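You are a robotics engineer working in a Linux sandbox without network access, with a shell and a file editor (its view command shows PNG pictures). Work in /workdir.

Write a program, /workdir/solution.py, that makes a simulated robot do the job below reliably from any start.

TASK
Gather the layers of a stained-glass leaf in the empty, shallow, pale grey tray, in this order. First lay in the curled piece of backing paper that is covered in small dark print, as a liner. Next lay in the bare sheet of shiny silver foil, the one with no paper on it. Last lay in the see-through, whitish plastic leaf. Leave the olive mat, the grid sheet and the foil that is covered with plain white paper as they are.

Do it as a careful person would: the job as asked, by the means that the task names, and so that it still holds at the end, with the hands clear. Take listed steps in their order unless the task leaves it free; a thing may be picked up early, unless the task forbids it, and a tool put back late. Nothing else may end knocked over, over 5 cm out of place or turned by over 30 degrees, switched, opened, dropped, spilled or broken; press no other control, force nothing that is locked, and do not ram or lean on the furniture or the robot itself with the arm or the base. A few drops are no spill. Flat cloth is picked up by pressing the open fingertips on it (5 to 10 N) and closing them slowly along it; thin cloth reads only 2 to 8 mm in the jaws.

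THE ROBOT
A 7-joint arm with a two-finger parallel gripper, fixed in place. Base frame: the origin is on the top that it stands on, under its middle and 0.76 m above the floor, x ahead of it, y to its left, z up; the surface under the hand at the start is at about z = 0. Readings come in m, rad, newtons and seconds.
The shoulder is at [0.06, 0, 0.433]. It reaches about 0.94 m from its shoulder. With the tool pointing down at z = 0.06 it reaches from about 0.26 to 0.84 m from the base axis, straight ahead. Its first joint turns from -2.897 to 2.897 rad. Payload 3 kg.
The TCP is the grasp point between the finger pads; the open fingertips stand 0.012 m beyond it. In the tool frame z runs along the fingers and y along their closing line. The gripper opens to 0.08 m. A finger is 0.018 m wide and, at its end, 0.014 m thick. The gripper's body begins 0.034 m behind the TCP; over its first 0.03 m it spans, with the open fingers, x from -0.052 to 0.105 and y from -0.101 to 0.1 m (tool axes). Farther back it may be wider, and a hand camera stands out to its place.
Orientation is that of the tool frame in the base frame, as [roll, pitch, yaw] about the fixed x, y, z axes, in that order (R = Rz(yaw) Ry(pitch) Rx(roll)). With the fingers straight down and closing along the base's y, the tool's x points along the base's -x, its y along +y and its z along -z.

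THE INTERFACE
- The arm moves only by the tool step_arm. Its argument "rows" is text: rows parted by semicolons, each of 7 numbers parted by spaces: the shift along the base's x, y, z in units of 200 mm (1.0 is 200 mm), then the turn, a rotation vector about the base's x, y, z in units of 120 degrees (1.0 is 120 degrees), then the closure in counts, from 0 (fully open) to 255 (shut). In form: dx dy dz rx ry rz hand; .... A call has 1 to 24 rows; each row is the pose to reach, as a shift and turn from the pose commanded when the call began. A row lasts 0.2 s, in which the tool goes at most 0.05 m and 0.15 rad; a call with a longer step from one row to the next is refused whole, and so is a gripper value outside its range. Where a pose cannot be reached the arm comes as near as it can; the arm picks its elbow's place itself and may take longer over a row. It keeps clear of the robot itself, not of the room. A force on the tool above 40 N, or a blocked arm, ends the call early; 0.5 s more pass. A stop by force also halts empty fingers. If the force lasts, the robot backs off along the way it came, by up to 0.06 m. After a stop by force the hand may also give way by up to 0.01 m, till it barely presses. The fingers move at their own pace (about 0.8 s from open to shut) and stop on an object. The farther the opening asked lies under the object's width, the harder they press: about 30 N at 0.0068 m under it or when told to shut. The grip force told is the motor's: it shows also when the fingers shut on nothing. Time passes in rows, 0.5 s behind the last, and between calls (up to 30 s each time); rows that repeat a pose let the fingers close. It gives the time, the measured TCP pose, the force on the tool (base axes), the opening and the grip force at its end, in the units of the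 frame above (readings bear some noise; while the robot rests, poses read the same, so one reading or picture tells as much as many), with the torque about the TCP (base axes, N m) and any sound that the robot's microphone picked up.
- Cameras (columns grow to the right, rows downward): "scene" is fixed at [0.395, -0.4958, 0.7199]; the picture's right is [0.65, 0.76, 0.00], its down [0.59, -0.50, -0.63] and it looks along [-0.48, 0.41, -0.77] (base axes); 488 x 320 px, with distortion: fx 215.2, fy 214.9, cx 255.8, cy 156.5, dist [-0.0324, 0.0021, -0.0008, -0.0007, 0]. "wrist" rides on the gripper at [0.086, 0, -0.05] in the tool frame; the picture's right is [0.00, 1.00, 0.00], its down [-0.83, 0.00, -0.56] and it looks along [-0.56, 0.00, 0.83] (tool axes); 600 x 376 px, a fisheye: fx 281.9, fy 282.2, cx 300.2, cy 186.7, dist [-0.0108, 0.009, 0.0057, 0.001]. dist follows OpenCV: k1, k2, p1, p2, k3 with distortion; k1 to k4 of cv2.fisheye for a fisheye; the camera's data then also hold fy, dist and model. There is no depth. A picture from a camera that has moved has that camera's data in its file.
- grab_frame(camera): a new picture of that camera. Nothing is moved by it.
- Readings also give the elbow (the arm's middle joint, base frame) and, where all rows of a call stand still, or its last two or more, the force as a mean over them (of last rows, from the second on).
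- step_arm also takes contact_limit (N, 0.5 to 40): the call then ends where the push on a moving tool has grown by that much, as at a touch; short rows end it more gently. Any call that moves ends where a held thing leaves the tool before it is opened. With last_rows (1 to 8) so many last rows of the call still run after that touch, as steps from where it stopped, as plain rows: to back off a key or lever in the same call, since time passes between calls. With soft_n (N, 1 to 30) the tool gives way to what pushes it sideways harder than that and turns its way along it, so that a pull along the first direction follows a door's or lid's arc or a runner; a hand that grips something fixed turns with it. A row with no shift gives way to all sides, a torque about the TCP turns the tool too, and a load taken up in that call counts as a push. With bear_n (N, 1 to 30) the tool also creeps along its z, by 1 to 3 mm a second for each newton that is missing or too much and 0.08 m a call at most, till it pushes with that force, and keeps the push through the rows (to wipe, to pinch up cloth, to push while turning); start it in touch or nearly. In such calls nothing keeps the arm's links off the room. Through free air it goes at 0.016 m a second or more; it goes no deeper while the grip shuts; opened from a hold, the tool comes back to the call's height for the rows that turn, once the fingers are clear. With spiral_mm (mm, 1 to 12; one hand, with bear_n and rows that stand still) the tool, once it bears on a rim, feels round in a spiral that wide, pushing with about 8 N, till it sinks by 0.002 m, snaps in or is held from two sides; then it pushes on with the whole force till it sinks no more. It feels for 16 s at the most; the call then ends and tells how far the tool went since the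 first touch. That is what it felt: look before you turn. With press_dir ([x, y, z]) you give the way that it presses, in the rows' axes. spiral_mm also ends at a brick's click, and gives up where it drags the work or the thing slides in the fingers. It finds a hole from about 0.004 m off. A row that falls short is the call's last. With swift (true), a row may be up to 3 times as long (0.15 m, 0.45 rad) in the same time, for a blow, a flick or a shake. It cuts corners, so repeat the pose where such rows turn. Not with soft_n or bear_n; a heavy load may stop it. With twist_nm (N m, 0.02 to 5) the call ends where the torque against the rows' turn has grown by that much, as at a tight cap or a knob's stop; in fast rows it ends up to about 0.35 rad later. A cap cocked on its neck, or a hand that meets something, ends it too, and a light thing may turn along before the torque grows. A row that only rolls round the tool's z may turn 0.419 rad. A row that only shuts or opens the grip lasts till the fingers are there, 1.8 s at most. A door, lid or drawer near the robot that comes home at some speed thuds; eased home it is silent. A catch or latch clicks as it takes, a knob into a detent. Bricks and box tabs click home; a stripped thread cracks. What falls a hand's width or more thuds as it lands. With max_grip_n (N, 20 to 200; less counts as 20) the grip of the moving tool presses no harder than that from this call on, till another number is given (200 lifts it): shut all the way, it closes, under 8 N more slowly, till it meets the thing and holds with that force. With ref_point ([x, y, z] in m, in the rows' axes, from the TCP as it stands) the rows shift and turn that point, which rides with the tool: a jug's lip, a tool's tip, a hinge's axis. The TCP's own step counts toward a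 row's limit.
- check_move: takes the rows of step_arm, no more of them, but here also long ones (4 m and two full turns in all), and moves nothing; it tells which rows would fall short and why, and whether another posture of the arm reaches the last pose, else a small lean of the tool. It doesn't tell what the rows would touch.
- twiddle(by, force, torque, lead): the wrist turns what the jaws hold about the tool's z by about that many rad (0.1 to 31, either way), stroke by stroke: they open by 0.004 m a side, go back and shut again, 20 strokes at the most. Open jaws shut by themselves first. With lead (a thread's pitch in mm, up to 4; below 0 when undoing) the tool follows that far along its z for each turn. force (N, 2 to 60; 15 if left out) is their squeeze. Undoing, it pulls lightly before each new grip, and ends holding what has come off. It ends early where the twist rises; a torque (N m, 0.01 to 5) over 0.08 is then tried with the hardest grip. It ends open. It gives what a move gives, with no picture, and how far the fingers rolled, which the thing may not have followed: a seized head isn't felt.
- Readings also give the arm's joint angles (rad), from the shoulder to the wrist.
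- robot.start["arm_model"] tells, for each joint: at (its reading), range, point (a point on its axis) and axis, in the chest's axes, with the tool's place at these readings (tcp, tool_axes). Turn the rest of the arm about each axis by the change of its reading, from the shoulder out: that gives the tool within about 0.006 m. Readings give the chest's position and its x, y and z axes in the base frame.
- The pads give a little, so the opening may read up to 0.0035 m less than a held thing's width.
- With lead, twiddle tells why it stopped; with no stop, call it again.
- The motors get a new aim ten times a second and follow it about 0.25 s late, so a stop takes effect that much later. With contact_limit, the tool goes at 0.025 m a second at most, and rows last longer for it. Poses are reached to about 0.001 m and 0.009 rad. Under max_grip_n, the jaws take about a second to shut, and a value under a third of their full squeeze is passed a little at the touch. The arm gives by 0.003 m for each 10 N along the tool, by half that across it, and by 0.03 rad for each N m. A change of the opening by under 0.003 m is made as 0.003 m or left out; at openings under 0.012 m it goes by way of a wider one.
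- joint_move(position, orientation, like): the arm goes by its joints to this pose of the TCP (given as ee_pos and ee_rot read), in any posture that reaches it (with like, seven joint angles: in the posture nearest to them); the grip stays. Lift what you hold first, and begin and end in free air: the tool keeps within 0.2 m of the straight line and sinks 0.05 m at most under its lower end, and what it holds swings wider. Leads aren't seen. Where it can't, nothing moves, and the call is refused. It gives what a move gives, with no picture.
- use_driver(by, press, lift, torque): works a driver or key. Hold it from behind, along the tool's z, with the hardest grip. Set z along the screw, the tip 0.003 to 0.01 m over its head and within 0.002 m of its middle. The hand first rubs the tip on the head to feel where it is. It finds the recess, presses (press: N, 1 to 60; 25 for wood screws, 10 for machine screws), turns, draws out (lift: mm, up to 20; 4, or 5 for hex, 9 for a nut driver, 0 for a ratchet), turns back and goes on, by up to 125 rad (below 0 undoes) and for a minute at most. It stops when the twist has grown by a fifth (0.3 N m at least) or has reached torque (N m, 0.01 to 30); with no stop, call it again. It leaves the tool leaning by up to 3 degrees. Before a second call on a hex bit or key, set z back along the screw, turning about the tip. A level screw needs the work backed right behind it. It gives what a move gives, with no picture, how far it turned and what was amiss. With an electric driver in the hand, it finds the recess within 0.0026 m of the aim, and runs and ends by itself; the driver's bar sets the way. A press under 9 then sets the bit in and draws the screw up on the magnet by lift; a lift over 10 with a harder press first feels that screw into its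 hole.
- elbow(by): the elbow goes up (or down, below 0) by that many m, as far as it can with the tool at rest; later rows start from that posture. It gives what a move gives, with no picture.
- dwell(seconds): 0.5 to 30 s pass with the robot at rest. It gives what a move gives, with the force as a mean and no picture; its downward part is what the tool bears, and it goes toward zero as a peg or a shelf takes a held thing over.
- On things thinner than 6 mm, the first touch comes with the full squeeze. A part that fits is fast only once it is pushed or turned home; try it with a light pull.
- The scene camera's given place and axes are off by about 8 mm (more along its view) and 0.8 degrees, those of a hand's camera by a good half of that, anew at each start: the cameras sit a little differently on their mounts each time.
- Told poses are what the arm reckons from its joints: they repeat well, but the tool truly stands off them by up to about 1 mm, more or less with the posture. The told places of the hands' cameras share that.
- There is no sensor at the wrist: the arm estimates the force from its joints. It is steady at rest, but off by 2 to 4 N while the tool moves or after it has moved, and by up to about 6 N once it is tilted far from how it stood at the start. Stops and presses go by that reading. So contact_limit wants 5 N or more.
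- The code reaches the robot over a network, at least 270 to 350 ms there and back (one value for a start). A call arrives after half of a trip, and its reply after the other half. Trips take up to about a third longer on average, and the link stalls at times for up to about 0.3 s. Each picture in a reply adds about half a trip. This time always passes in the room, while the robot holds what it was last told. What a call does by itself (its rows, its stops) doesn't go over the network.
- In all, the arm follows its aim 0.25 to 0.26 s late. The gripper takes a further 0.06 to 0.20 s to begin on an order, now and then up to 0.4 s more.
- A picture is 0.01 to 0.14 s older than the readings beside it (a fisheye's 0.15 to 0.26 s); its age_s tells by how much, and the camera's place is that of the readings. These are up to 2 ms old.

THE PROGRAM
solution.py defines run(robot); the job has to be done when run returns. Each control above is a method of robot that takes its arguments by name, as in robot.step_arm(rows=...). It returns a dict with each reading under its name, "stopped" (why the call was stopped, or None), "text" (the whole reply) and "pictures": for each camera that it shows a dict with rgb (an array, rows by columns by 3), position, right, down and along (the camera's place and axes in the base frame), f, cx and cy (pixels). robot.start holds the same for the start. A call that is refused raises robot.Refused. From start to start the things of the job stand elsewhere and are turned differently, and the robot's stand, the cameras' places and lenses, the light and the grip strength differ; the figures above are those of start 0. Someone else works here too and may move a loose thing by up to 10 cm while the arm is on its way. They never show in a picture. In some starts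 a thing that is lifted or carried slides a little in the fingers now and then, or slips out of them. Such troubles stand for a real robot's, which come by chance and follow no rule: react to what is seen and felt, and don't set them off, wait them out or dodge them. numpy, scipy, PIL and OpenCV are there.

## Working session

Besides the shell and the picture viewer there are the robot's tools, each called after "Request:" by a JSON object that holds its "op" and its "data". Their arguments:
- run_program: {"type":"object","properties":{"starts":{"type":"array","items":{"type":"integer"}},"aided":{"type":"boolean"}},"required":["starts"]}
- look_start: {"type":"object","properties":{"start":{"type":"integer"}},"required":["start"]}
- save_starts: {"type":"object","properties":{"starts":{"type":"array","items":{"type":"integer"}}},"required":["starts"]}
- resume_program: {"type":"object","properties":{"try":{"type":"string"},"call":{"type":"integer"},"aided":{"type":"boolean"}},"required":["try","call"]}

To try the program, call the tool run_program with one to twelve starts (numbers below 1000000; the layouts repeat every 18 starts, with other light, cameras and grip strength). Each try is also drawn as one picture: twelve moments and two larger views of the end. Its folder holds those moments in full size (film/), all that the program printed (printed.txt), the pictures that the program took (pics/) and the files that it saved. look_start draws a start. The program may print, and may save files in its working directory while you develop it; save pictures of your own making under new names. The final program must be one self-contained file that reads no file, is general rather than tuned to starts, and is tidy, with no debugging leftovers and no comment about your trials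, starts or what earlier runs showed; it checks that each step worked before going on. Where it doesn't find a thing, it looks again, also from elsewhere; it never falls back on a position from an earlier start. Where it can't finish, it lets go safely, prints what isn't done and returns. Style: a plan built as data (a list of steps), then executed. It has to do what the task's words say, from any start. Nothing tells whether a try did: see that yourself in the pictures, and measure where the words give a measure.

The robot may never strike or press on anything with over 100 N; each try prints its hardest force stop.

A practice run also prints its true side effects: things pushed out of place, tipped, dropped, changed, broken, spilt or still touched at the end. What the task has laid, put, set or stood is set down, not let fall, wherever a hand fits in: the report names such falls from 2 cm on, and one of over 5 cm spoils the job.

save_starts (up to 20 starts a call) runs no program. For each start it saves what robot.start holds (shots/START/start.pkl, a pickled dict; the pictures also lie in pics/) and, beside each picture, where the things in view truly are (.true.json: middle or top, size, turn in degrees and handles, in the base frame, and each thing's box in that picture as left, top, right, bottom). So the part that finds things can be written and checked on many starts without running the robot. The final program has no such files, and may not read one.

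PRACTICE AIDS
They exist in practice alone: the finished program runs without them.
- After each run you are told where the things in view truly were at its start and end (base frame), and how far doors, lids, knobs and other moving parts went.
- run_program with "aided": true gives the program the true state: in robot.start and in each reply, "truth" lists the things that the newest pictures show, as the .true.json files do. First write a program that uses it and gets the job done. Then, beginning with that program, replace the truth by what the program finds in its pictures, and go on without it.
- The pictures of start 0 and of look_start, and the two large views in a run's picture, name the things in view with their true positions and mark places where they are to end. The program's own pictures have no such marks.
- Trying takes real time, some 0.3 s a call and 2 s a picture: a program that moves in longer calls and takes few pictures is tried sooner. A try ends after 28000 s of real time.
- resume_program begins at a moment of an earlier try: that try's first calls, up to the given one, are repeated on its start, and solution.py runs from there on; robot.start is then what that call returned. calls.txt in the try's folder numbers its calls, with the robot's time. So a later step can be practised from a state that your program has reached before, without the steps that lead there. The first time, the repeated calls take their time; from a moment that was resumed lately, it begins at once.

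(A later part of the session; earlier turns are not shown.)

Request:
{"op": "run_program", "data": {"starts": [318,319,320,321,322,323,324,325,326]}}

```text
start 318: the program ran to its end; ended at 214 s after 116 calls; force stops 0; side effects: none; picture: runs/068_start318/film.png
truly, at the start (base frame, m): printed backing paper middle [0.298, 0.165, 0.004], its own corners [[0.289, 0.118, 0.01], [0.357, 0.119, 0.001], [0.356, 0.213, 0.0], [0.287, 0.212, 0.01]], 77% lying open; marker tray middle [0.236, 0.533, 0.011], turned -91.0 degrees; flat foil piece middle [0.58, 0.1, 0.0], its own corners [[0.514, 0.045, 0.0], [0.653, 0.055, 0.0], [0.646, 0.155, 0.0], [0.507, 0.145, 0.0]], 100% lying open; uncolored acetate leaf middle [0.135, 0.402, 0.0], its own corners [[0.101, 0.393, 0.0], [0.145, 0.367, 0.0], [0.164, 0.41, 0.0], [0.127, 0.436, 0.0]], 100% lying open; glue bottle middle [-0.05, 0.6, 0.088], turned 0.0 degrees; pen pot middle [0.05, 0.585, 0.049], turned 0.0 degrees; pencil middle [-0.07, 0.4, 0.004], turned 80.0 degrees; glue stick middle [-0.12, 0.61, 0.049], turned 0.0 degrees; eraser middle [-0.12, 0.285, 0.006], turned 15.0 degrees; bone folder middle [0.263, 0.39, 0.003], turned 8.0 degrees; embossing folder cover middle [-0.3, 0.422, 0.049], turned to -0.0 degrees (shut 0.0, open 99.0); press bed middle [-0.3, 0.425, 0.04], slid to 0.0 (shut 0.0, open 0.23); tape dispenser middle [-0.27, 0.595, 0.036], turned 0.0 degrees; white backing paper middle [0.191, 0.195, 0.003], its own corners [[0.13, 0.134, 0.001], [0.221, 0.18, 0.018], [0.257, 0.255, 0.007], [0.11, 0.222, 0.001]], 95% lying open; grid paper sheet middle [0.198, 0.2, 0.0], its own corners [[-0.018, 0.06, 0.0], [0.414, 0.06, 0.0], [0.414, 0.34, 0.0], [-0.018, 0.34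, 0.0]], 100% lying open; crinkled foil piece middle [0.186, 0.184, 0.002], its own corners [[0.131, 0.123, 0.0], [0.243, 0.15, 0.004], [0.239, 0.244, 0.004], [0.115, 0.216, 0.001]], 100% lying open
truly, at the end (base frame, m): printed backing paper middle [0.237, 0.518, 0.007], its own corners [[0.284, 0.496, 0.004], [0.281, 0.58, 0.004], [0.187, 0.576, 0.004], [0.195, 0.507, 0.005]], 78% lying open; marker tray middle [0.236, 0.533, 0.011], turned -91.0 degrees; flat foil piece middle [0.235, 0.557, 0.009], its own corners [[0.168, 0.506, 0.02], [0.305, 0.509, 0.016], [0.302, 0.609, 0.013], [0.165, 0.605, 0.014]], 100% lying open; uncolored acetate leaf middle [0.233, 0.559, 0.008], its own corners [[0.201, 0.548, 0.008], [0.244, 0.525, 0.01], [0.261, 0.568, 0.005], [0.223, 0.592, 0.008]], 100% lying open; lid middle [0.39, 0.59, 0.066], turned 0.0 degrees; bone folder middle [0.263, 0.39, 0.003], turned 8.0 degrees; bead jar middle [0.39, 0.59, 0.034], turned 0.0 degrees; pen pot middle [0.05, 0.585, 0.049], turned 0.0 degrees; alcohol spray bottle trigger middle [0.469, 0.59, 0.18], turned to -0.0 degrees (shut 0.0, open 20.0); fine tip cap middle [0.419, 0.385, 0.007], turned 176.0 degrees; fine tip cap middle [0.396, 0.35, 0.008], turned 75.0 degrees; fine tip cap middle [0.437, 0.386, 0.007], turned 9.0 degrees; alcohol spray bottle middle [0.5, 0.59, 0.112], turned 0.0 degrees; marker middle [0.413, 0.308, 0.008], turned 176.0 degrees; glue bottle middle [-0.05, 0.6, 0.088], turned 0.0 degrees; marker middle [0.384, 0.274, 0.008], turned 51.0 degrees
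truly, parts that move: embossing folder cover turns from 0 (shut) to 99 (open) degrees: -0 at the start, -0 to -0 on the way, -0 at the end; press bed slides from 0 (shut) to 230 (open) mm: 0 at the start, 0 to 0 on the way, 0 at the end; alcohol spray bottle trigger turns from 0 (shut) to 20 (open) degrees: -0 at the start, -0 to -0 on the way, -0 at the end; heat tool switch turns from -12 (shut) to 12 (open) degrees: -12 at the start, -12 to -12 on the way, -12 at the end
The paper, the foil and the leaf lie in the tray.

start 319: the program ran to its end; ended at 234 s after 119 calls; force stops 0; side effects: none; picture: runs/068_start319/film.png
truly, at the start (base frame, m): printed backing paper middle [0.298, 0.115, 0.004], its own corners [[0.289, 0.068, 0.01], [0.357, 0.069, 0.001], [0.356, 0.163, 0.0], [0.287, 0.162, 0.01]], 77% lying open; marker tray middle [0.215, 0.506, 0.011], turned 80.0 degrees; flat foil piece middle [0.58, 0.05, 0.0], its own corners [[0.514, -0.005, 0.0], [0.653, 0.005, 0.0], [0.646, 0.105, 0.0], [0.507, 0.095, 0.0]], 100% lying open; uncolored acetate leaf middle [0.135, 0.352, 0.0], its own corners [[0.101, 0.343, 0.0], [0.145, 0.317, 0.0], [0.164, 0.36, 0.0], [0.127, 0.386, 0.0]], 100% lying open; bone folder middle [0.263, 0.34, 0.003], turned 8.0 degrees; lid middle [0.39, 0.54, 0.066], turned 0.0 degrees; alcohol spray bottle trigger middle [0.469, 0.54, 0.18], turned to -0.0 degrees (shut 0.0, open 20.0); pen pot middle [0.05, 0.535, 0.049], turned 0.0 degrees; bead jar middle [0.39, 0.54, 0.034], turned 0.0 degrees; fine tip cap middle [0.397, 0.3, 0.008], turned 28.0 degrees; fine tip cap middle [0.419, 0.335, 0.007], turned 176.0 degrees; fine tip cap middle [0.437, 0.336, 0.007], turned 9.0 degrees; alcohol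 spray bottle middle [0.5, 0.54, 0.112], turned 0.0 degrees; marker middle [0.413, 0.258, 0.008], turned 176.0 degrees; marker middle [0.384, 0.224, 0.008], turned 5.0 degrees; glue bottle middle [-0.05, 0.55, 0.088], turned 0.0 degrees
truly, at the end (base frame, m): printed backing paper middle [0.213, 0.493, 0.007], its own corners [[0.252, 0.454, 0.005], [0.27, 0.544, 0.004], [0.178, 0.56, 0.004], [0.17, 0.491, 0.005]], 78% lying open; marker tray middle [0.215, 0.506, 0.011], turned 80.0 degrees; flat foil piece middle [0.22, 0.532, 0.009], its own corners [[0.145, 0.494, 0.018], [0.28, 0.472, 0.012], [0.296, 0.571, 0.009], [0.16, 0.592, 0.017]], 100% lying open; uncolored acetate leaf middle [0.223, 0.53, 0.009], its own corners [[0.19, 0.525, 0.011], [0.228, 0.494, 0.01], [0.252, 0.534, 0.005], [0.22, 0.564, 0.009]], 100% lying open; lid middle [0.39, 0.54, 0.066], turned 0.0 degrees; pen pot middle [0.05, 0.535, 0.049], turned 0.0 degrees; bead jar middle [0.39, 0.54, 0.034], turned 0.0 degrees; bone folder middle [0.263, 0.34, 0.003], turned 8.0 degrees; alcohol spray bottle trigger middle [0.469, 0.54, 0.18], turned to -0.0 degrees (shut 0.0, open 20.0); glue bottle middle [-0.05, 0.55, 0.088], turned 0.0 degrees; fine tip cap middle [0.419, 0.335, 0.007], turned 176.0 degrees; alcohol spray bottle middle [0.5, 0.54, 0.112], turned 0.0 degrees; fine tip cap middle [0.397, 0.3, 0.008], turned 88.0 degrees; fine tip cap middle [0.437, 0.336, 0.007], turned 9.0 degrees; marker middle [0.413, 0.258, 0.008], turned 176.0 degrees; marker middle [0.384, 0.224, 0.008], turned 113.0 degrees
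truly, parts that move: alcohol spray bottle trigger turns from 0 (shut) to 20 (open) degrees: -0 at the start, -0 to -0 on the way, -0 at the end
The paper, the foil and the leaf lie in the tray.

start 320: the program ran to its end; ended at 219 s after 122 calls; force stops 0; side effects: none; picture: runs/068_start320/film.png
truly, at the start (base frame, m): printed backing paper middle [0.298, 0.115, 0.004], its own corners [[0.289, 0.068, 0.01], [0.357, 0.069, 0.001], [0.356, 0.163, 0.0], [0.287, 0.162, 0.01]], 77% lying open; marker tray middle [0.237, 0.502, 0.011], turned -101.0 degrees; flat foil piece middle [0.58, 0.05, 0.0], its own corners [[0.514, -0.005, 0.0], [0.653, 0.005, 0.0], [0.646, 0.105, 0.0], [0.507, 0.095, 0.0]], 100% lying open; uncolored acetate leaf middle [0.135, 0.352, 0.0], its own corners [[0.101, 0.343, 0.0], [0.145, 0.317, 0.0], [0.164, 0.36, 0.0], [0.127, 0.386, 0.0]], 100% lying open; pen pot middle [0.05, 0.535, 0.049], turned 0.0 degrees; glue bottle middle [-0.05, 0.55, 0.088], turned 0.0 degrees; glue stick middle [-0.12, 0.56, 0.049], turned 0.0 degrees; pencil middle [-0.07, 0.35, 0.004], turned 80.0 degrees; bone folder middle [0.263, 0.34, 0.003], turned 8.0 degrees; eraser middle [-0.12, 0.235, 0.006], turned 15.0 degrees; tape dispenser middle [-0.27, 0.545, 0.036], turned 0.0 degrees; lid middle [0.39, 0.54, 0.066], turned 0.0 degrees; embossing folder cover middle [-0.3, 0.372, 0.049], turned to -0.0 degrees (shut 0.0, open 99.0); press bed middle [-0.3, 0.375, 0.04], slid to 0.0 (shut 0.0, open 0.23); bead jar middle [0.39, 0.54, 0.034], turned 0.0 degrees; white backing paper middle [0.191, 0.145, 0.003], its own corners [[0.13, 0.084, 0.001], [0.221, 0.13, 0.018], [0.257, 0.205, 0.007], [0.11, 0.172, 0.001]],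 95% lying open
truly, at the end (base frame, m): printed backing paper middle [0.23, 0.489, 0.007], its own corners [[0.273, 0.453, 0.004], [0.283, 0.543, 0.004], [0.189, 0.553, 0.004], [0.186, 0.485, 0.004]], 78% lying open; marker tray middle [0.237, 0.502, 0.011], turned -101.0 degrees; flat foil piece middle [0.238, 0.528, 0.008], its own corners [[0.163, 0.489, 0.007], [0.298, 0.469, 0.012], [0.313, 0.567, 0.011], [0.178, 0.587, 0.014]], 100% lying open; uncolored acetate leaf middle [0.233, 0.529, 0.009], its own corners [[0.2, 0.524, 0.007], [0.239, 0.494, 0.011], [0.261, 0.534, 0.005], [0.228, 0.563, 0.01]], 100% lying open; lid middle [0.39, 0.54, 0.066], turned 0.0 degrees; bead jar middle [0.39, 0.54, 0.034], turned 0.0 degrees; bone folder middle [0.263, 0.34, 0.003], turned 8.0 degrees; pen pot middle [0.05, 0.535, 0.049], turned 0.0 degrees; alcohol spray bottle trigger middle [0.469, 0.54, 0.18], turned to -0.0 degrees (shut 0.0, open 20.0); alcohol spray bottle middle [0.5, 0.54, 0.112], turned 0.0 degrees; fine tip cap middle [0.419, 0.335, 0.007], turned 176.0 degrees; fine tip cap middle [0.397, 0.3, 0.008], turned -135.0 degrees; fine tip cap middle [0.437, 0.336, 0.007], turned 9.0 degrees; glue bottle middle [-0.05, 0.55, 0.088], turned 0.0 degrees; marker middle [0.413, 0.258, 0.008], turned 176.0 degrees; marker middle [0.384, 0.224, 0.008], turned -108.0 degrees
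truly, parts that move: embossing folder cover turns from 0 (shut) to 99 (open) degrees: -0 at the start, -0 to -0 on the way, -0 at the end; press bed slides from 0 (shut) to 230 (open) mm: 0 at the start, 0 to 0 on the way, 0 at the end; alcohol spray bottle trigger turns from 0 (shut) to 20 (open) degrees: -0 at the start, -0 to -0 on the way, -0 at the end
The paper, the foil and the leaf lie in the tray.

start 321: the program ran to its end; ended at 204 s after 112 calls; force stops 0; side effects: none; picture: runs/068_start321/film.png
truly, at the start (base frame, m): printed backing paper middle [0.298, 0.165, 0.004], its own corners [[0.289, 0.118, 0.01], [0.357, 0.119, 0.001], [0.356, 0.213, 0.0], [0.287, 0.212, 0.01]], 77% lying open; marker tray middle [0.214, 0.562, 0.011], turned -85.0 degrees; flat foil piece middle [0.58, 0.1, 0.0], its own corners [[0.514, 0.045, 0.0], [0.653, 0.055, 0.0], [0.646, 0.155, 0.0], [0.507, 0.145, 0.0]], 100% lying open; uncolored acetate leaf middle [0.135, 0.402, 0.0], its own corners [[0.101, 0.393, 0.0], [0.145, 0.367, 0.0], [0.164, 0.41, 0.0], [0.127, 0.436, 0.0]], 100% lying open; alcohol spray bottle trigger middle [0.469, 0.59, 0.18], turned to -0.0 degrees (shut 0.0, open 20.0); fine tip cap middle [0.419, 0.385, 0.007], turned 176.0 degrees; fine tip cap middle [0.397, 0.35, 0.008], turned 28.0 degrees; lid middle [0.39, 0.59, 0.066], turned 0.0 degrees; bone folder middle [0.263, 0.39, 0.003], turned 8.0 degrees; fine tip cap middle [0.437, 0.386, 0.007], turned 9.0 degrees; marker middle [0.413, 0.308, 0.008], turned 176.0 degrees; marker middle [0.384, 0.274, 0.008], turned 5.0 degrees; marker middle [0.449, 0.31, 0.007], turned 9.0 degrees; bead jar middle [0.39, 0.59, 0.034], turned 0.0 degrees; fine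 tip cap middle [0.47, 0.338, 0.007], turned -176.0 degrees; brush tip cap middle [0.41, 0.263, 0.008], turned 176.0 degrees
truly, at the end (base frame, m): printed backing paper middle [0.217, 0.547, 0.007], its own corners [[0.267, 0.523, 0.005], [0.257, 0.612, 0.004], [0.164, 0.601, 0.004], [0.175, 0.533, 0.004]], 77% lying open; marker tray middle [0.214, 0.562, 0.011], turned -85.0 degrees; flat foil piece middle [0.22, 0.585, 0.009], its own corners [[0.153, 0.532, 0.01], [0.29, 0.538, 0.018], [0.286, 0.638, 0.015], [0.149, 0.632, 0.01]], 100% lying open; uncolored acetate leaf middle [0.216, 0.585, 0.015], its own corners [[0.19, 0.571, 0.006], [0.226, 0.554, 0.019], [0.233, 0.597, 0.009], [0.207, 0.616, 0.016]], 83% lying open; lid middle [0.39, 0.59, 0.066], turned 0.0 degrees; pen pot middle [0.05, 0.585, 0.049], turned 0.0 degrees; bead jar middle [0.39, 0.59, 0.034], turned 0.0 degrees; bone folder middle [0.263, 0.39, 0.003], turned 8.0 degrees; alcohol spray bottle trigger middle [0.469, 0.59, 0.18], turned to -0.0 degrees (shut 0.0, open 20.0); glue bottle middle [-0.05, 0.6, 0.088], turned 0.0 degrees; fine tip cap middle [0.419, 0.385, 0.007], turned 176.0 degrees; alcohol spray bottle middle [0.5, 0.59, 0.112], turned 0.0 degrees; fine tip cap middle [0.397, 0.35, 0.008], turned 94.0 degrees; fine tip cap middle [0.437, 0.386, 0.007], turned 9.0 degrees; marker middle [0.413, 0.308, 0.008], turned 176.0 degrees; marker middle [0.384, 0.274, 0.008], turned -151.0 degrees
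truly, parts that move: alcohol spray bottle trigger turns from 0 (shut) to 20 (open) degrees: -0 at the start, -0 to -0 on the way, -0 at the end; heat tool switch turns from -12 (shut) to 12 (open) degrees: -12 at the start, -12 to -12 on the way, -12 at the end
The paper, the foil and the leaf lie in the tray.

start 322: the program ran to its end; ended at 244 s after 135 calls; force stops 0; side effects: none; picture: runs/068_start322/film.png
truly, at the start (base frame, m): printed backing paper middle [0.248, 0.115, 0.004], its own corners [[0.239, 0.068, 0.01], [0.307, 0.069, 0.001], [0.306, 0.163, 0.0], [0.237, 0.162, 0.01]], 77% lying open; marker tray middle [0.184, 0.495, 0.011], turned 83.0 degrees; flat foil piece middle [0.53, 0.05, 0.0], its own corners [[0.464, -0.005, 0.0], [0.603, 0.005, 0.0], [0.596, 0.105, 0.0], [0.457, 0.095, 0.0]], 100% lying open; uncolored acetate leaf middle [0.085, 0.352, 0.0], its own corners [[0.051, 0.343, 0.0], [0.095, 0.317, 0.0], [0.114, 0.36, 0.0], [0.077, 0.386, 0.0]], 100% lying open; lid middle [0.34, 0.54, 0.066], turned 0.0 degrees; bead jar middle [0.34, 0.54, 0.034], turned 0.0 degrees; bone folder middle [0.213, 0.34, 0.003], turned 8.0 degrees; alcohol spray bottle middle [0.45, 0.54, 0.112], turned 0.0 degrees; fine tip cap middle [0.369, 0.335, 0.007], turned 176.0 degrees; fine tip cap middle [0.347, 0.3, 0.008], turned 28.0 degrees; fine tip cap middle [0.387, 0.336, 0.007], turned 9.0 degrees; marker middle [0.363, 0.258, 0.008], turned 176.0 degrees; marker middle [0.334, 0.224, 0.008], turned 5.0 degrees; marker middle [0.399, 0.26, 0.007], turned 9.0 degrees; fine tip cap middle [0.42, 0.288, 0.007], turned -176.0 degrees; brush tip cap middle [0.36, 0.213, 0.008], turned 176.0 degrees
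truly, at the end (base frame, m): printed backing paper middle [0.183, 0.481, 0.007], its own corners [[0.229, 0.45, 0.004], [0.23, 0.541, 0.004], [0.136, 0.542, 0.004], [0.14, 0.473, 0.004]], 77% lying open; marker tray middle [0.184, 0.495, 0.011], turned 83.0 degrees; flat foil piece middle [0.185, 0.518, 0.007], its own corners [[0.11, 0.479, 0.012], [0.246, 0.459, 0.01], [0.26, 0.558, 0.006], [0.125, 0.577, 0.01]], 100% lying open; uncolored acetate leaf middle [0.188, 0.516, 0.012], its own corners [[0.156, 0.508, 0.008], [0.197, 0.483, 0.017], [0.211, 0.523, 0.005], [0.181, 0.55, 0.012]], 100% lying open; lid middle [0.34, 0.54, 0.066], turned 0.0 degrees; bead jar middle [0.34, 0.54, 0.034], turned 0.0 degrees; bone folder middle [0.213, 0.34, 0.003], turned 8.0 degrees; pen pot middle [0.0, 0.535, 0.049], turned 0.0 degrees; alcohol spray bottle trigger middle [0.419, 0.54, 0.18], turned to -0.0 degrees (shut 0.0, open 20.0); fine tip cap middle [0.369, 0.335, 0.007], turned 176.0 degrees; alcohol spray bottle middle [0.45, 0.54, 0.112], turned 0.0 degrees; fine tip cap middle [0.347, 0.3, 0.008], turned 79.0 degrees; fine tip cap middle [0.387, 0.336, 0.007], turned 9.0 degrees; glue bottle middle [-0.1, 0.55, 0.088], turned 0.0 degrees; marker middle [0.363, 0.258, 0.008], turned 176.0 degrees; marker middle [0.334, 0.224, 0.008], turned 77.0 degrees
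truly, parts that move: alcohol spray bottle trigger turns from 0 (shut) to 20 (open) degrees: -0 at the start, -0 to -0 on the way, -0 at the end
The paper, the foil and the leaf lie in the tray.

start 323: the program ran to its end; ended at 223 s after 119 calls; force stops 0; side effects: none; picture: runs/068_start323/film.png
truly, at the start (base frame, m): printed backing paper middle [0.298, 0.115, 0.004], its own corners [[0.289, 0.068, 0.01], [0.357, 0.069, 0.001], [0.356, 0.163, 0.0], [0.287, 0.162, 0.01]], 77% lying open; marker tray middle [0.243, 0.524, 0.011], turned -89.0 degrees; flat foil piece middle [0.58, 0.05, 0.0], its own corners [[0.514, -0.005, 0.0], [0.653, 0.005, 0.0], [0.646, 0.105, 0.0], [0.507, 0.095, 0.0]], 100% lying open; uncolored acetate leaf middle [0.135, 0.352, 0.0], its own corners [[0.101, 0.343, 0.0], [0.145, 0.317, 0.0], [0.164, 0.36, 0.0], [0.127, 0.386, 0.0]], 100% lying open; pen pot middle [0.05, 0.535, 0.049], turned 0.0 degrees; glue bottle middle [-0.05, 0.55, 0.088], turned 0.0 degrees; bone folder middle [0.263, 0.34, 0.003], turned 8.0 degrees; lid middle [0.39, 0.54, 0.066], turned 0.0 degrees; glue stick middle [-0.12, 0.56, 0.049], turned 0.0 degrees; pencil middle [-0.07, 0.35, 0.004], turned 80.0 degrees; alcohol spray bottle trigger middle [0.469, 0.54, 0.18], turned to -0.0 degrees (shut 0.0, open 20.0); bead jar middle [0.39, 0.54, 0.034], turned 0.0 degrees; fine tip cap middle [0.397, 0.3, 0.008], turned 28.0 degrees; fine tip cap middle [0.419, 0.335, 0.007], turned 176.0 degrees; grid paper sheet middle [0.198, 0.15, 0.0], its own corners [[-0.018, 0.01, 0.0], [0.414, 0.01, 0.0], [0.414, 0.29, 0.0], [-0.018, 0.29, 0.0]], 100% lying open; white backing paper middle [0.191, 0.145, 0.003], its own corners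 [[0.13, 0.084, 0.001], [0.221, 0.13, 0.018], [0.257, 0.205, 0.007], [0.11, 0.172, 0.001]], 95% lying open
truly, at the end (base frame, m): printed backing paper middle [0.244, 0.51, 0.007], its own corners [[0.292, 0.482, 0.005], [0.289, 0.571, 0.004], [0.195, 0.568, 0.004], [0.201, 0.499, 0.004]], 78% lying open; marker tray middle [0.243, 0.524, 0.011], turned -89.0 degrees; flat foil piece middle [0.243, 0.547, 0.006], its own corners [[0.172, 0.501, 0.006], [0.309, 0.494, 0.007], [0.315, 0.594, 0.005], [0.177, 0.601, 0.007]], 100% lying open; uncolored acetate leaf middle [0.239, 0.543, 0.012], its own corners [[0.21, 0.529, 0.006], [0.254, 0.512, 0.019], [0.26, 0.553, 0.007], [0.227, 0.575, 0.011]], 100% lying open; lid middle [0.39, 0.54, 0.066], turned 0.0 degrees; bead jar middle [0.39, 0.54, 0.034], turned 0.0 degrees; alcohol spray bottle trigger middle [0.469, 0.54, 0.18], turned to -0.0 degrees (shut 0.0, open 20.0); pen pot middle [0.05, 0.535, 0.049], turned 0.0 degrees; bone folder middle [0.263, 0.34, 0.003], turned 8.0 degrees; alcohol spray bottle middle [0.5, 0.54, 0.112], turned 0.0 degrees; fine tip cap middle [0.419, 0.335, 0.007], turned 176.0 degrees; fine tip cap middle [0.397, 0.3, 0.008], turned 98.0 degrees; fine tip cap middle [0.437, 0.336, 0.007], turned 9.0 degrees; glue bottle middle [-0.05, 0.55, 0.088], turned 0.0 degrees; marker middle [0.413, 0.258, 0.008], turned 176.0 degrees; marker middle [0.384, 0.224, 0.008], turned 159.0 degrees
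truly, parts that move: alcohol spray bottle trigger turns from 0 (shut) to 20 (open) degrees: -0 at the start, -0 to -0 on the way, -0 at the end
The paper, the foil and the leaf lie in the tray.

start 324: the program ran to its end; ended at 278 s after 168 calls; force stops 3, the hardest at 40 N; side effects: none; picture: runs/068_start324/film.png
truly, at the start (base frame, m): printed backing paper middle [0.298, 0.165, 0.004], its own corners [[0.289, 0.118, 0.01], [0.357, 0.119, 0.001], [0.356, 0.213, 0.0], [0.287, 0.212, 0.01]], 77% lying open; marker tray middle [0.209, 0.519, 0.011], turned 175.0 degrees; flat foil piece middle [0.58, 0.1, 0.0], its own corners [[0.514, 0.045, 0.0], [0.653, 0.055, 0.0], [0.646, 0.155, 0.0], [0.507, 0.145, 0.0]], 100% lying open; uncolored acetate leaf middle [0.135, 0.402, 0.0], its own corners [[0.101, 0.393, 0.0], [0.145, 0.367, 0.0], [0.164, 0.41, 0.0], [0.127, 0.436, 0.0]], 100% lying open; fine tip cap middle [0.397, 0.35, 0.008], turned 28.0 degrees; fine tip cap middle [0.419, 0.385, 0.007], turned 176.0 degrees; fine tip cap middle [0.437, 0.386, 0.007], turned 9.0 degrees; marker middle [0.413, 0.308, 0.008], turned 176.0 degrees; bone folder middle [0.263, 0.39, 0.003], turned 8.0 degrees; alcohol spray bottle trigger middle [0.469, 0.59, 0.18], turned to -0.0 degrees (shut 0.0, open 20.0); marker middle [0.384, 0.274, 0.008], turned 5.0 degrees; marker middle [0.449, 0.31, 0.007], turned 9.0 degrees; fine tip cap middle [0.47, 0.338, 0.007], turned -176.0 degrees; brush tip cap middle [0.41, 0.263, 0.008], turned 176.0 degrees; lid middle [0.39, 0.59, 0.066], turned 0.0 degrees; brush tip cap middle [0.377, 0.229, 0.008], turned -23.0 degrees
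truly, at the end (base frame, m): printed backing paper middle [0.202, 0.502, 0.007], its own corners [[0.245, 0.466, 0.004], [0.255, 0.557, 0.004], [0.162, 0.567, 0.004], [0.158, 0.498, 0.004]], 78% lying open; marker tray middle [0.209, 0.519, 0.011], turned 175.0 degrees; flat foil piece middle [0.208, 0.54, 0.007], its own corners [[0.131, 0.504, 0.009], [0.266, 0.478, 0.008], [0.285, 0.576, 0.006], [0.15, 0.602, 0.009]], 100% lying open; uncolored acetate leaf middle [0.216, 0.543, 0.012], its own corners [[0.195, 0.564, 0.008], [0.2, 0.514, 0.012], [0.234, 0.527, 0.005], [0.23, 0.568, 0.006]], 87% lying open; bone folder middle [0.263, 0.39, 0.003], turned 8.0 degrees; pen pot middle [0.05, 0.585, 0.049], turned 0.0 degrees; lid middle [0.39, 0.59, 0.066], turned 0.0 degrees; bead jar middle [0.39, 0.59, 0.034], turned 0.0 degrees; alcohol spray bottle trigger middle [0.469, 0.59, 0.18], turned to -0.0 degrees (shut 0.0, open 20.0); fine tip cap middle [0.419, 0.385, 0.007], turned 176.0 degrees; fine tip cap middle [0.397, 0.35, 0.008], turned -126.0 degrees; glue bottle middle [-0.05, 0.6, 0.088], turned 0.0 degrees; fine tip cap middle [0.437, 0.386, 0.007], turned 9.0 degrees; alcohol spray bottle middle [0.5, 0.59, 0.112], turned 0.0 degrees; marker middle [0.413, 0.308, 0.008], turned 176.0 degrees; marker middle [0.384, 0.274, 0.008], turned -112.0 degrees
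truly, parts that move: alcohol spray bottle trigger turns from 0 (shut) to 20 (open) degrees: -0 at the start, -0 to -0 on the way, -0 at the end
Could not pick up the leaf: it did not come along
The paper, the foil and the leaf lie in the tray.

start 325: the program ran to its end; ended at 218 s after 118 calls; force stops 0; side effects: none; picture: runs/068_start325/film.png
truly, at the start (base frame, m): printed backing paper middle [0.298, 0.115, 0.004], its own corners [[0.289, 0.068, 0.01], [0.357, 0.069, 0.001], [0.356, 0.163, 0.0], [0.287, 0.162, 0.01]], 77% lying open; marker tray middle [0.2, 0.505, 0.011], turned 94.0 degrees; flat foil piece middle [0.58, 0.05, 0.0], its own corners [[0.514, -0.005, 0.0], [0.653, 0.005, 0.0], [0.646, 0.105, 0.0], [0.507, 0.095, 0.0]], 100% lying open; uncolored acetate leaf middle [0.135, 0.352, 0.0], its own corners [[0.101, 0.343, 0.0], [0.145, 0.317, 0.0], [0.164, 0.36, 0.0], [0.127, 0.386, 0.0]], 100% lying open; pen pot middle [0.05, 0.535, 0.049], turned 0.0 degrees; glue bottle middle [-0.05, 0.55, 0.088], turned 0.0 degrees; pencil middle [-0.07, 0.35, 0.004], turned 80.0 degrees; glue stick middle [-0.12, 0.56, 0.049], turned 0.0 degrees; eraser middle [-0.12, 0.235, 0.006], turned 15.0 degrees; bone folder middle [0.263, 0.34, 0.003], turned 8.0 degrees; embossing folder cover middle [-0.3, 0.372, 0.049], turned to -0.0 degrees (shut 0.0, open 99.0); press bed middle [-0.3, 0.375, 0.04], slid to 0.0 (shut 0.0, open 0.23); tape dispenser middle [-0.27, 0.545, 0.036], turned 0.0 degrees; white backing paper middle [0.191, 0.145, 0.003], its own corners [[0.13, 0.084, 0.001], [0.221, 0.13, 0.018], [0.257, 0.205, 0.007], [0.11, 0.172, 0.001]], 95% lying open; grid paper sheet middle [0.198, 0.15, 0.0], its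 own corners [[-0.018, 0.01, 0.0], [0.414, 0.01, 0.0], [0.414, 0.29, 0.0], [-0.018, 0.29, 0.0]], 100% lying open; crinkled foil piece middle [0.186, 0.134, 0.002], its own corners [[0.131, 0.073, 0.0], [0.243, 0.1, 0.004], [0.239, 0.194, 0.004], [0.115, 0.166, 0.001]], 100% lying open
truly, at the end (base frame, m): printed backing paper middle [0.202, 0.492, 0.007], its own corners [[0.251, 0.466, 0.005], [0.243, 0.556, 0.004], [0.15, 0.548, 0.004], [0.159, 0.479, 0.004]], 78% lying open; marker tray middle [0.2, 0.505, 0.011], turned 94.0 degrees; flat foil piece middle [0.21, 0.529, 0.01], its own corners [[0.143, 0.478, 0.018], [0.278, 0.479, 0.011], [0.279, 0.578, 0.014], [0.142, 0.578, 0.019]], 100% lying open; uncolored acetate leaf middle [0.218, 0.532, 0.014], its own corners [[0.19, 0.52, 0.005], [0.229, 0.5, 0.017], [0.237, 0.541, 0.008], [0.209, 0.564, 0.016]], 91% lying open; pen pot middle [0.05, 0.535, 0.049], turned 0.0 degrees; lid middle [0.39, 0.54, 0.066], turned 0.0 degrees; bone folder middle [0.263, 0.34, 0.003], turned 8.0 degrees; bead jar middle [0.39, 0.54, 0.034], turned 0.0 degrees; alcohol spray bottle trigger middle [0.469, 0.54, 0.18], turned to -0.0 degrees (shut 0.0, open 20.0); glue bottle middle [-0.05, 0.55, 0.088], turned 0.0 degrees; fine tip cap middle [0.419, 0.335, 0.007], turned 176.0 degrees; fine tip cap middle [0.396, 0.301, 0.008], turned 90.0 degrees; alcohol spray bottle middle [0.5, 0.54, 0.112], turned 0.0 degrees; fine tip cap middle [0.437, 0.336, 0.007], turned 9.0 degrees; marker middle [0.413, 0.258, 0.008], turned 176.0 degrees; glue stick middle [-0.12, 0.56, 0.049], turned 0.0 degrees
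truly, parts that move: embossing folder cover turns from 0 (shut) to 99 (open) degrees: -0 at the start, -0 to -0 on the way, -0 at the end; press bed slides from 0 (shut) to 230 (open) mm: 0 at the start, 0 to 0 on the way, 0 at the end; alcohol spray bottle trigger turns from 0 (shut) to 20 (open) degrees: -0 at the start, -0 to -0 on the way, -0 at the end
The paper, the foil and the leaf lie in the tray.

start 326: the program ran to its end; ended at 205 s after 112 calls; force stops 0; side effects: none; picture: runs/068_start326/film.png
truly, at the start (base frame, m): printed backing paper middle [0.298, 0.165, 0.004], its own corners [[0.289, 0.118, 0.01], [0.357, 0.119, 0.001], [0.356, 0.213, 0.0], [0.287, 0.212, 0.01]], 77% lying open; marker tray middle [0.224, 0.564, 0.011], turned -170.0 degrees; flat foil piece middle [0.58, 0.1, 0.0], its own corners [[0.514, 0.045, 0.0], [0.653, 0.055, 0.0], [0.646, 0.155, 0.0], [0.507, 0.145, 0.0]], 100% lying open; uncolored acetate leaf middle [0.135, 0.402, 0.0], its own corners [[0.101, 0.393, 0.0], [0.145, 0.367, 0.0], [0.164, 0.41, 0.0], [0.127, 0.436, 0.0]], 100% lying open; brush tip cap middle [0.41, 0.263, 0.008], turned 176.0 degrees; marker middle [0.384, 0.274, 0.008], turned 5.0 degrees; brush tip cap middle [0.377, 0.229, 0.008], turned -23.0 degrees; marker middle [0.413, 0.308, 0.008], turned 176.0 degrees; brush tip cap middle [0.457, 0.265, 0.007], turned 9.0 degrees; marker middle [0.449, 0.31, 0.007], turned 9.0 degrees; marker middle [0.475, 0.261, 0.007], turned -176.0 degrees; fine tip cap middle [0.397, 0.35, 0.008], turned 28.0 degrees; brush tip cap middle [0.478, 0.216, 0.007], turned -176.0 degrees; fine tip cap middle [0.47, 0.338, 0.007], turned -176.0 degrees; fine tip cap middle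 [0.419, 0.385, 0.007], turned 176.0 degrees; fine tip cap middle [0.437, 0.386, 0.007], turned 9.0 degrees
truly, at the end (base frame, m): printed backing paper middle [0.21, 0.542, 0.007], its own corners [[0.258, 0.514, 0.005], [0.255, 0.604, 0.004], [0.161, 0.601, 0.004], [0.167, 0.532, 0.004]], 77% lying open; marker tray middle [0.224, 0.564, 0.011], turned -170.0 degrees; flat foil piece middle [0.213, 0.573, 0.012], its own corners [[0.17, 0.518, 0.012], [0.268, 0.524, 0.011], [0.275, 0.621, 0.009], [0.154, 0.61, 0.038]], 91% lying open; uncolored acetate leaf middle [0.224, 0.583, 0.01], its own corners [[0.193, 0.567, 0.007], [0.24, 0.551, 0.012], [0.249, 0.596, 0.006], [0.209, 0.614, 0.01]], 100% lying open; lid middle [0.39, 0.59, 0.066], turned 0.0 degrees; bead jar middle [0.39, 0.59, 0.034], turned 0.0 degrees; pen pot middle [0.05, 0.585, 0.049], turned 0.0 degrees; bone folder middle [0.263, 0.39, 0.003], turned 8.0 degrees; alcohol spray bottle trigger middle [0.469, 0.59, 0.18], turned to -0.0 degrees (shut 0.0, open 20.0); alcohol spray bottle middle [0.5, 0.59, 0.112], turned 0.0 degrees; glue bottle middle [-0.05, 0.6, 0.088], turned 0.0 degrees; fine tip cap middle [0.419, 0.385, 0.007], turned 176.0 degrees; fine tip cap middle [0.397, 0.35, 0.008], turned -155.0 degrees; fine tip cap middle [0.437, 0.386, 0.007], turned 9.0 degrees; marker middle [0.413, 0.308, 0.008], turned 176.0 degrees; marker middle [0.384, 0.274, 0.008], turned -112.0 degrees
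truly, parts that move: alcohol spray bottle trigger turns from 0 (shut) to 20 (open) degrees: -0 at the start, -0 to -0 on the way, -0 at the end
The paper, the foil and the leaf lie in the tray.
```

```bash
cd /workdir; ls runs/068_start326 runs/068_start326/pics | head -70; cat dev/mont.py
```

```text
runs/068_start326:
calls.txt
film
film.png
pics
printed.txt
solution.py

runs/068_start326/pics:
000_scene.json
000_scene.png
000_wrist.json
000_wrist.png
005_wrist.json
005_wrist.png
008_wrist.json
008_wrist.png
012_wrist.json
012_wrist.png
016_wrist.json
016_wrist.png
020_wrist.json
020_wrist.png
023_wrist.json
023_wrist.png
032_wrist.json
032_wrist.png
036_wrist.json
036_wrist.png
041_wrist.json
041_wrist.png
052_wrist.json
052_wrist.png
056_wrist.json
056_wrist.png
059_wrist.json
059_wrist.png
074_wrist.json
074_wrist.png
078_wrist.json
078_wrist.png
083_wrist.json
083_wrist.png
098_wrist.json
098_wrist.png
102_wrist.json
102_wrist.png
105_wrist.json
105_wrist.png
117_wrist.json
117_wrist.png
120_wrist.json
120_wrist.png
125_wrist.json
125_wrist.png
136_wrist.json
136_wrist.png
import sys,cv2,numpy as np,glob
out=sys.argv[1]; cols=int(sys.argv[2]); sc=float(sys.argv[3]); fs=sys.argv[4:]
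ims=[]
for f in fs:
    im=cv2.imread(f); 
    if im.shape[:2]!=(376,600): im=cv2.resize(im,(600,376),interpolation=cv2.INTER_CUBIC)
    im=cv2.resize(im,None,fx=sc,fy=sc,interpolation=cv2.INTER_CUBIC if sc>1 else cv2.INTER_AREA)
    cv2.putText(im,f.split('/')[-1][:-4],(5,15),0,0.5,(0,255,255),1); ims.append(im)
while len(ims)%cols: ims.append(np.zeros_like(ims[0]))
cv2.imwrite(out,np.vstack([np.hstack(ims[i:i+cols]) for i in range(0,len(ims),cols)]))
```

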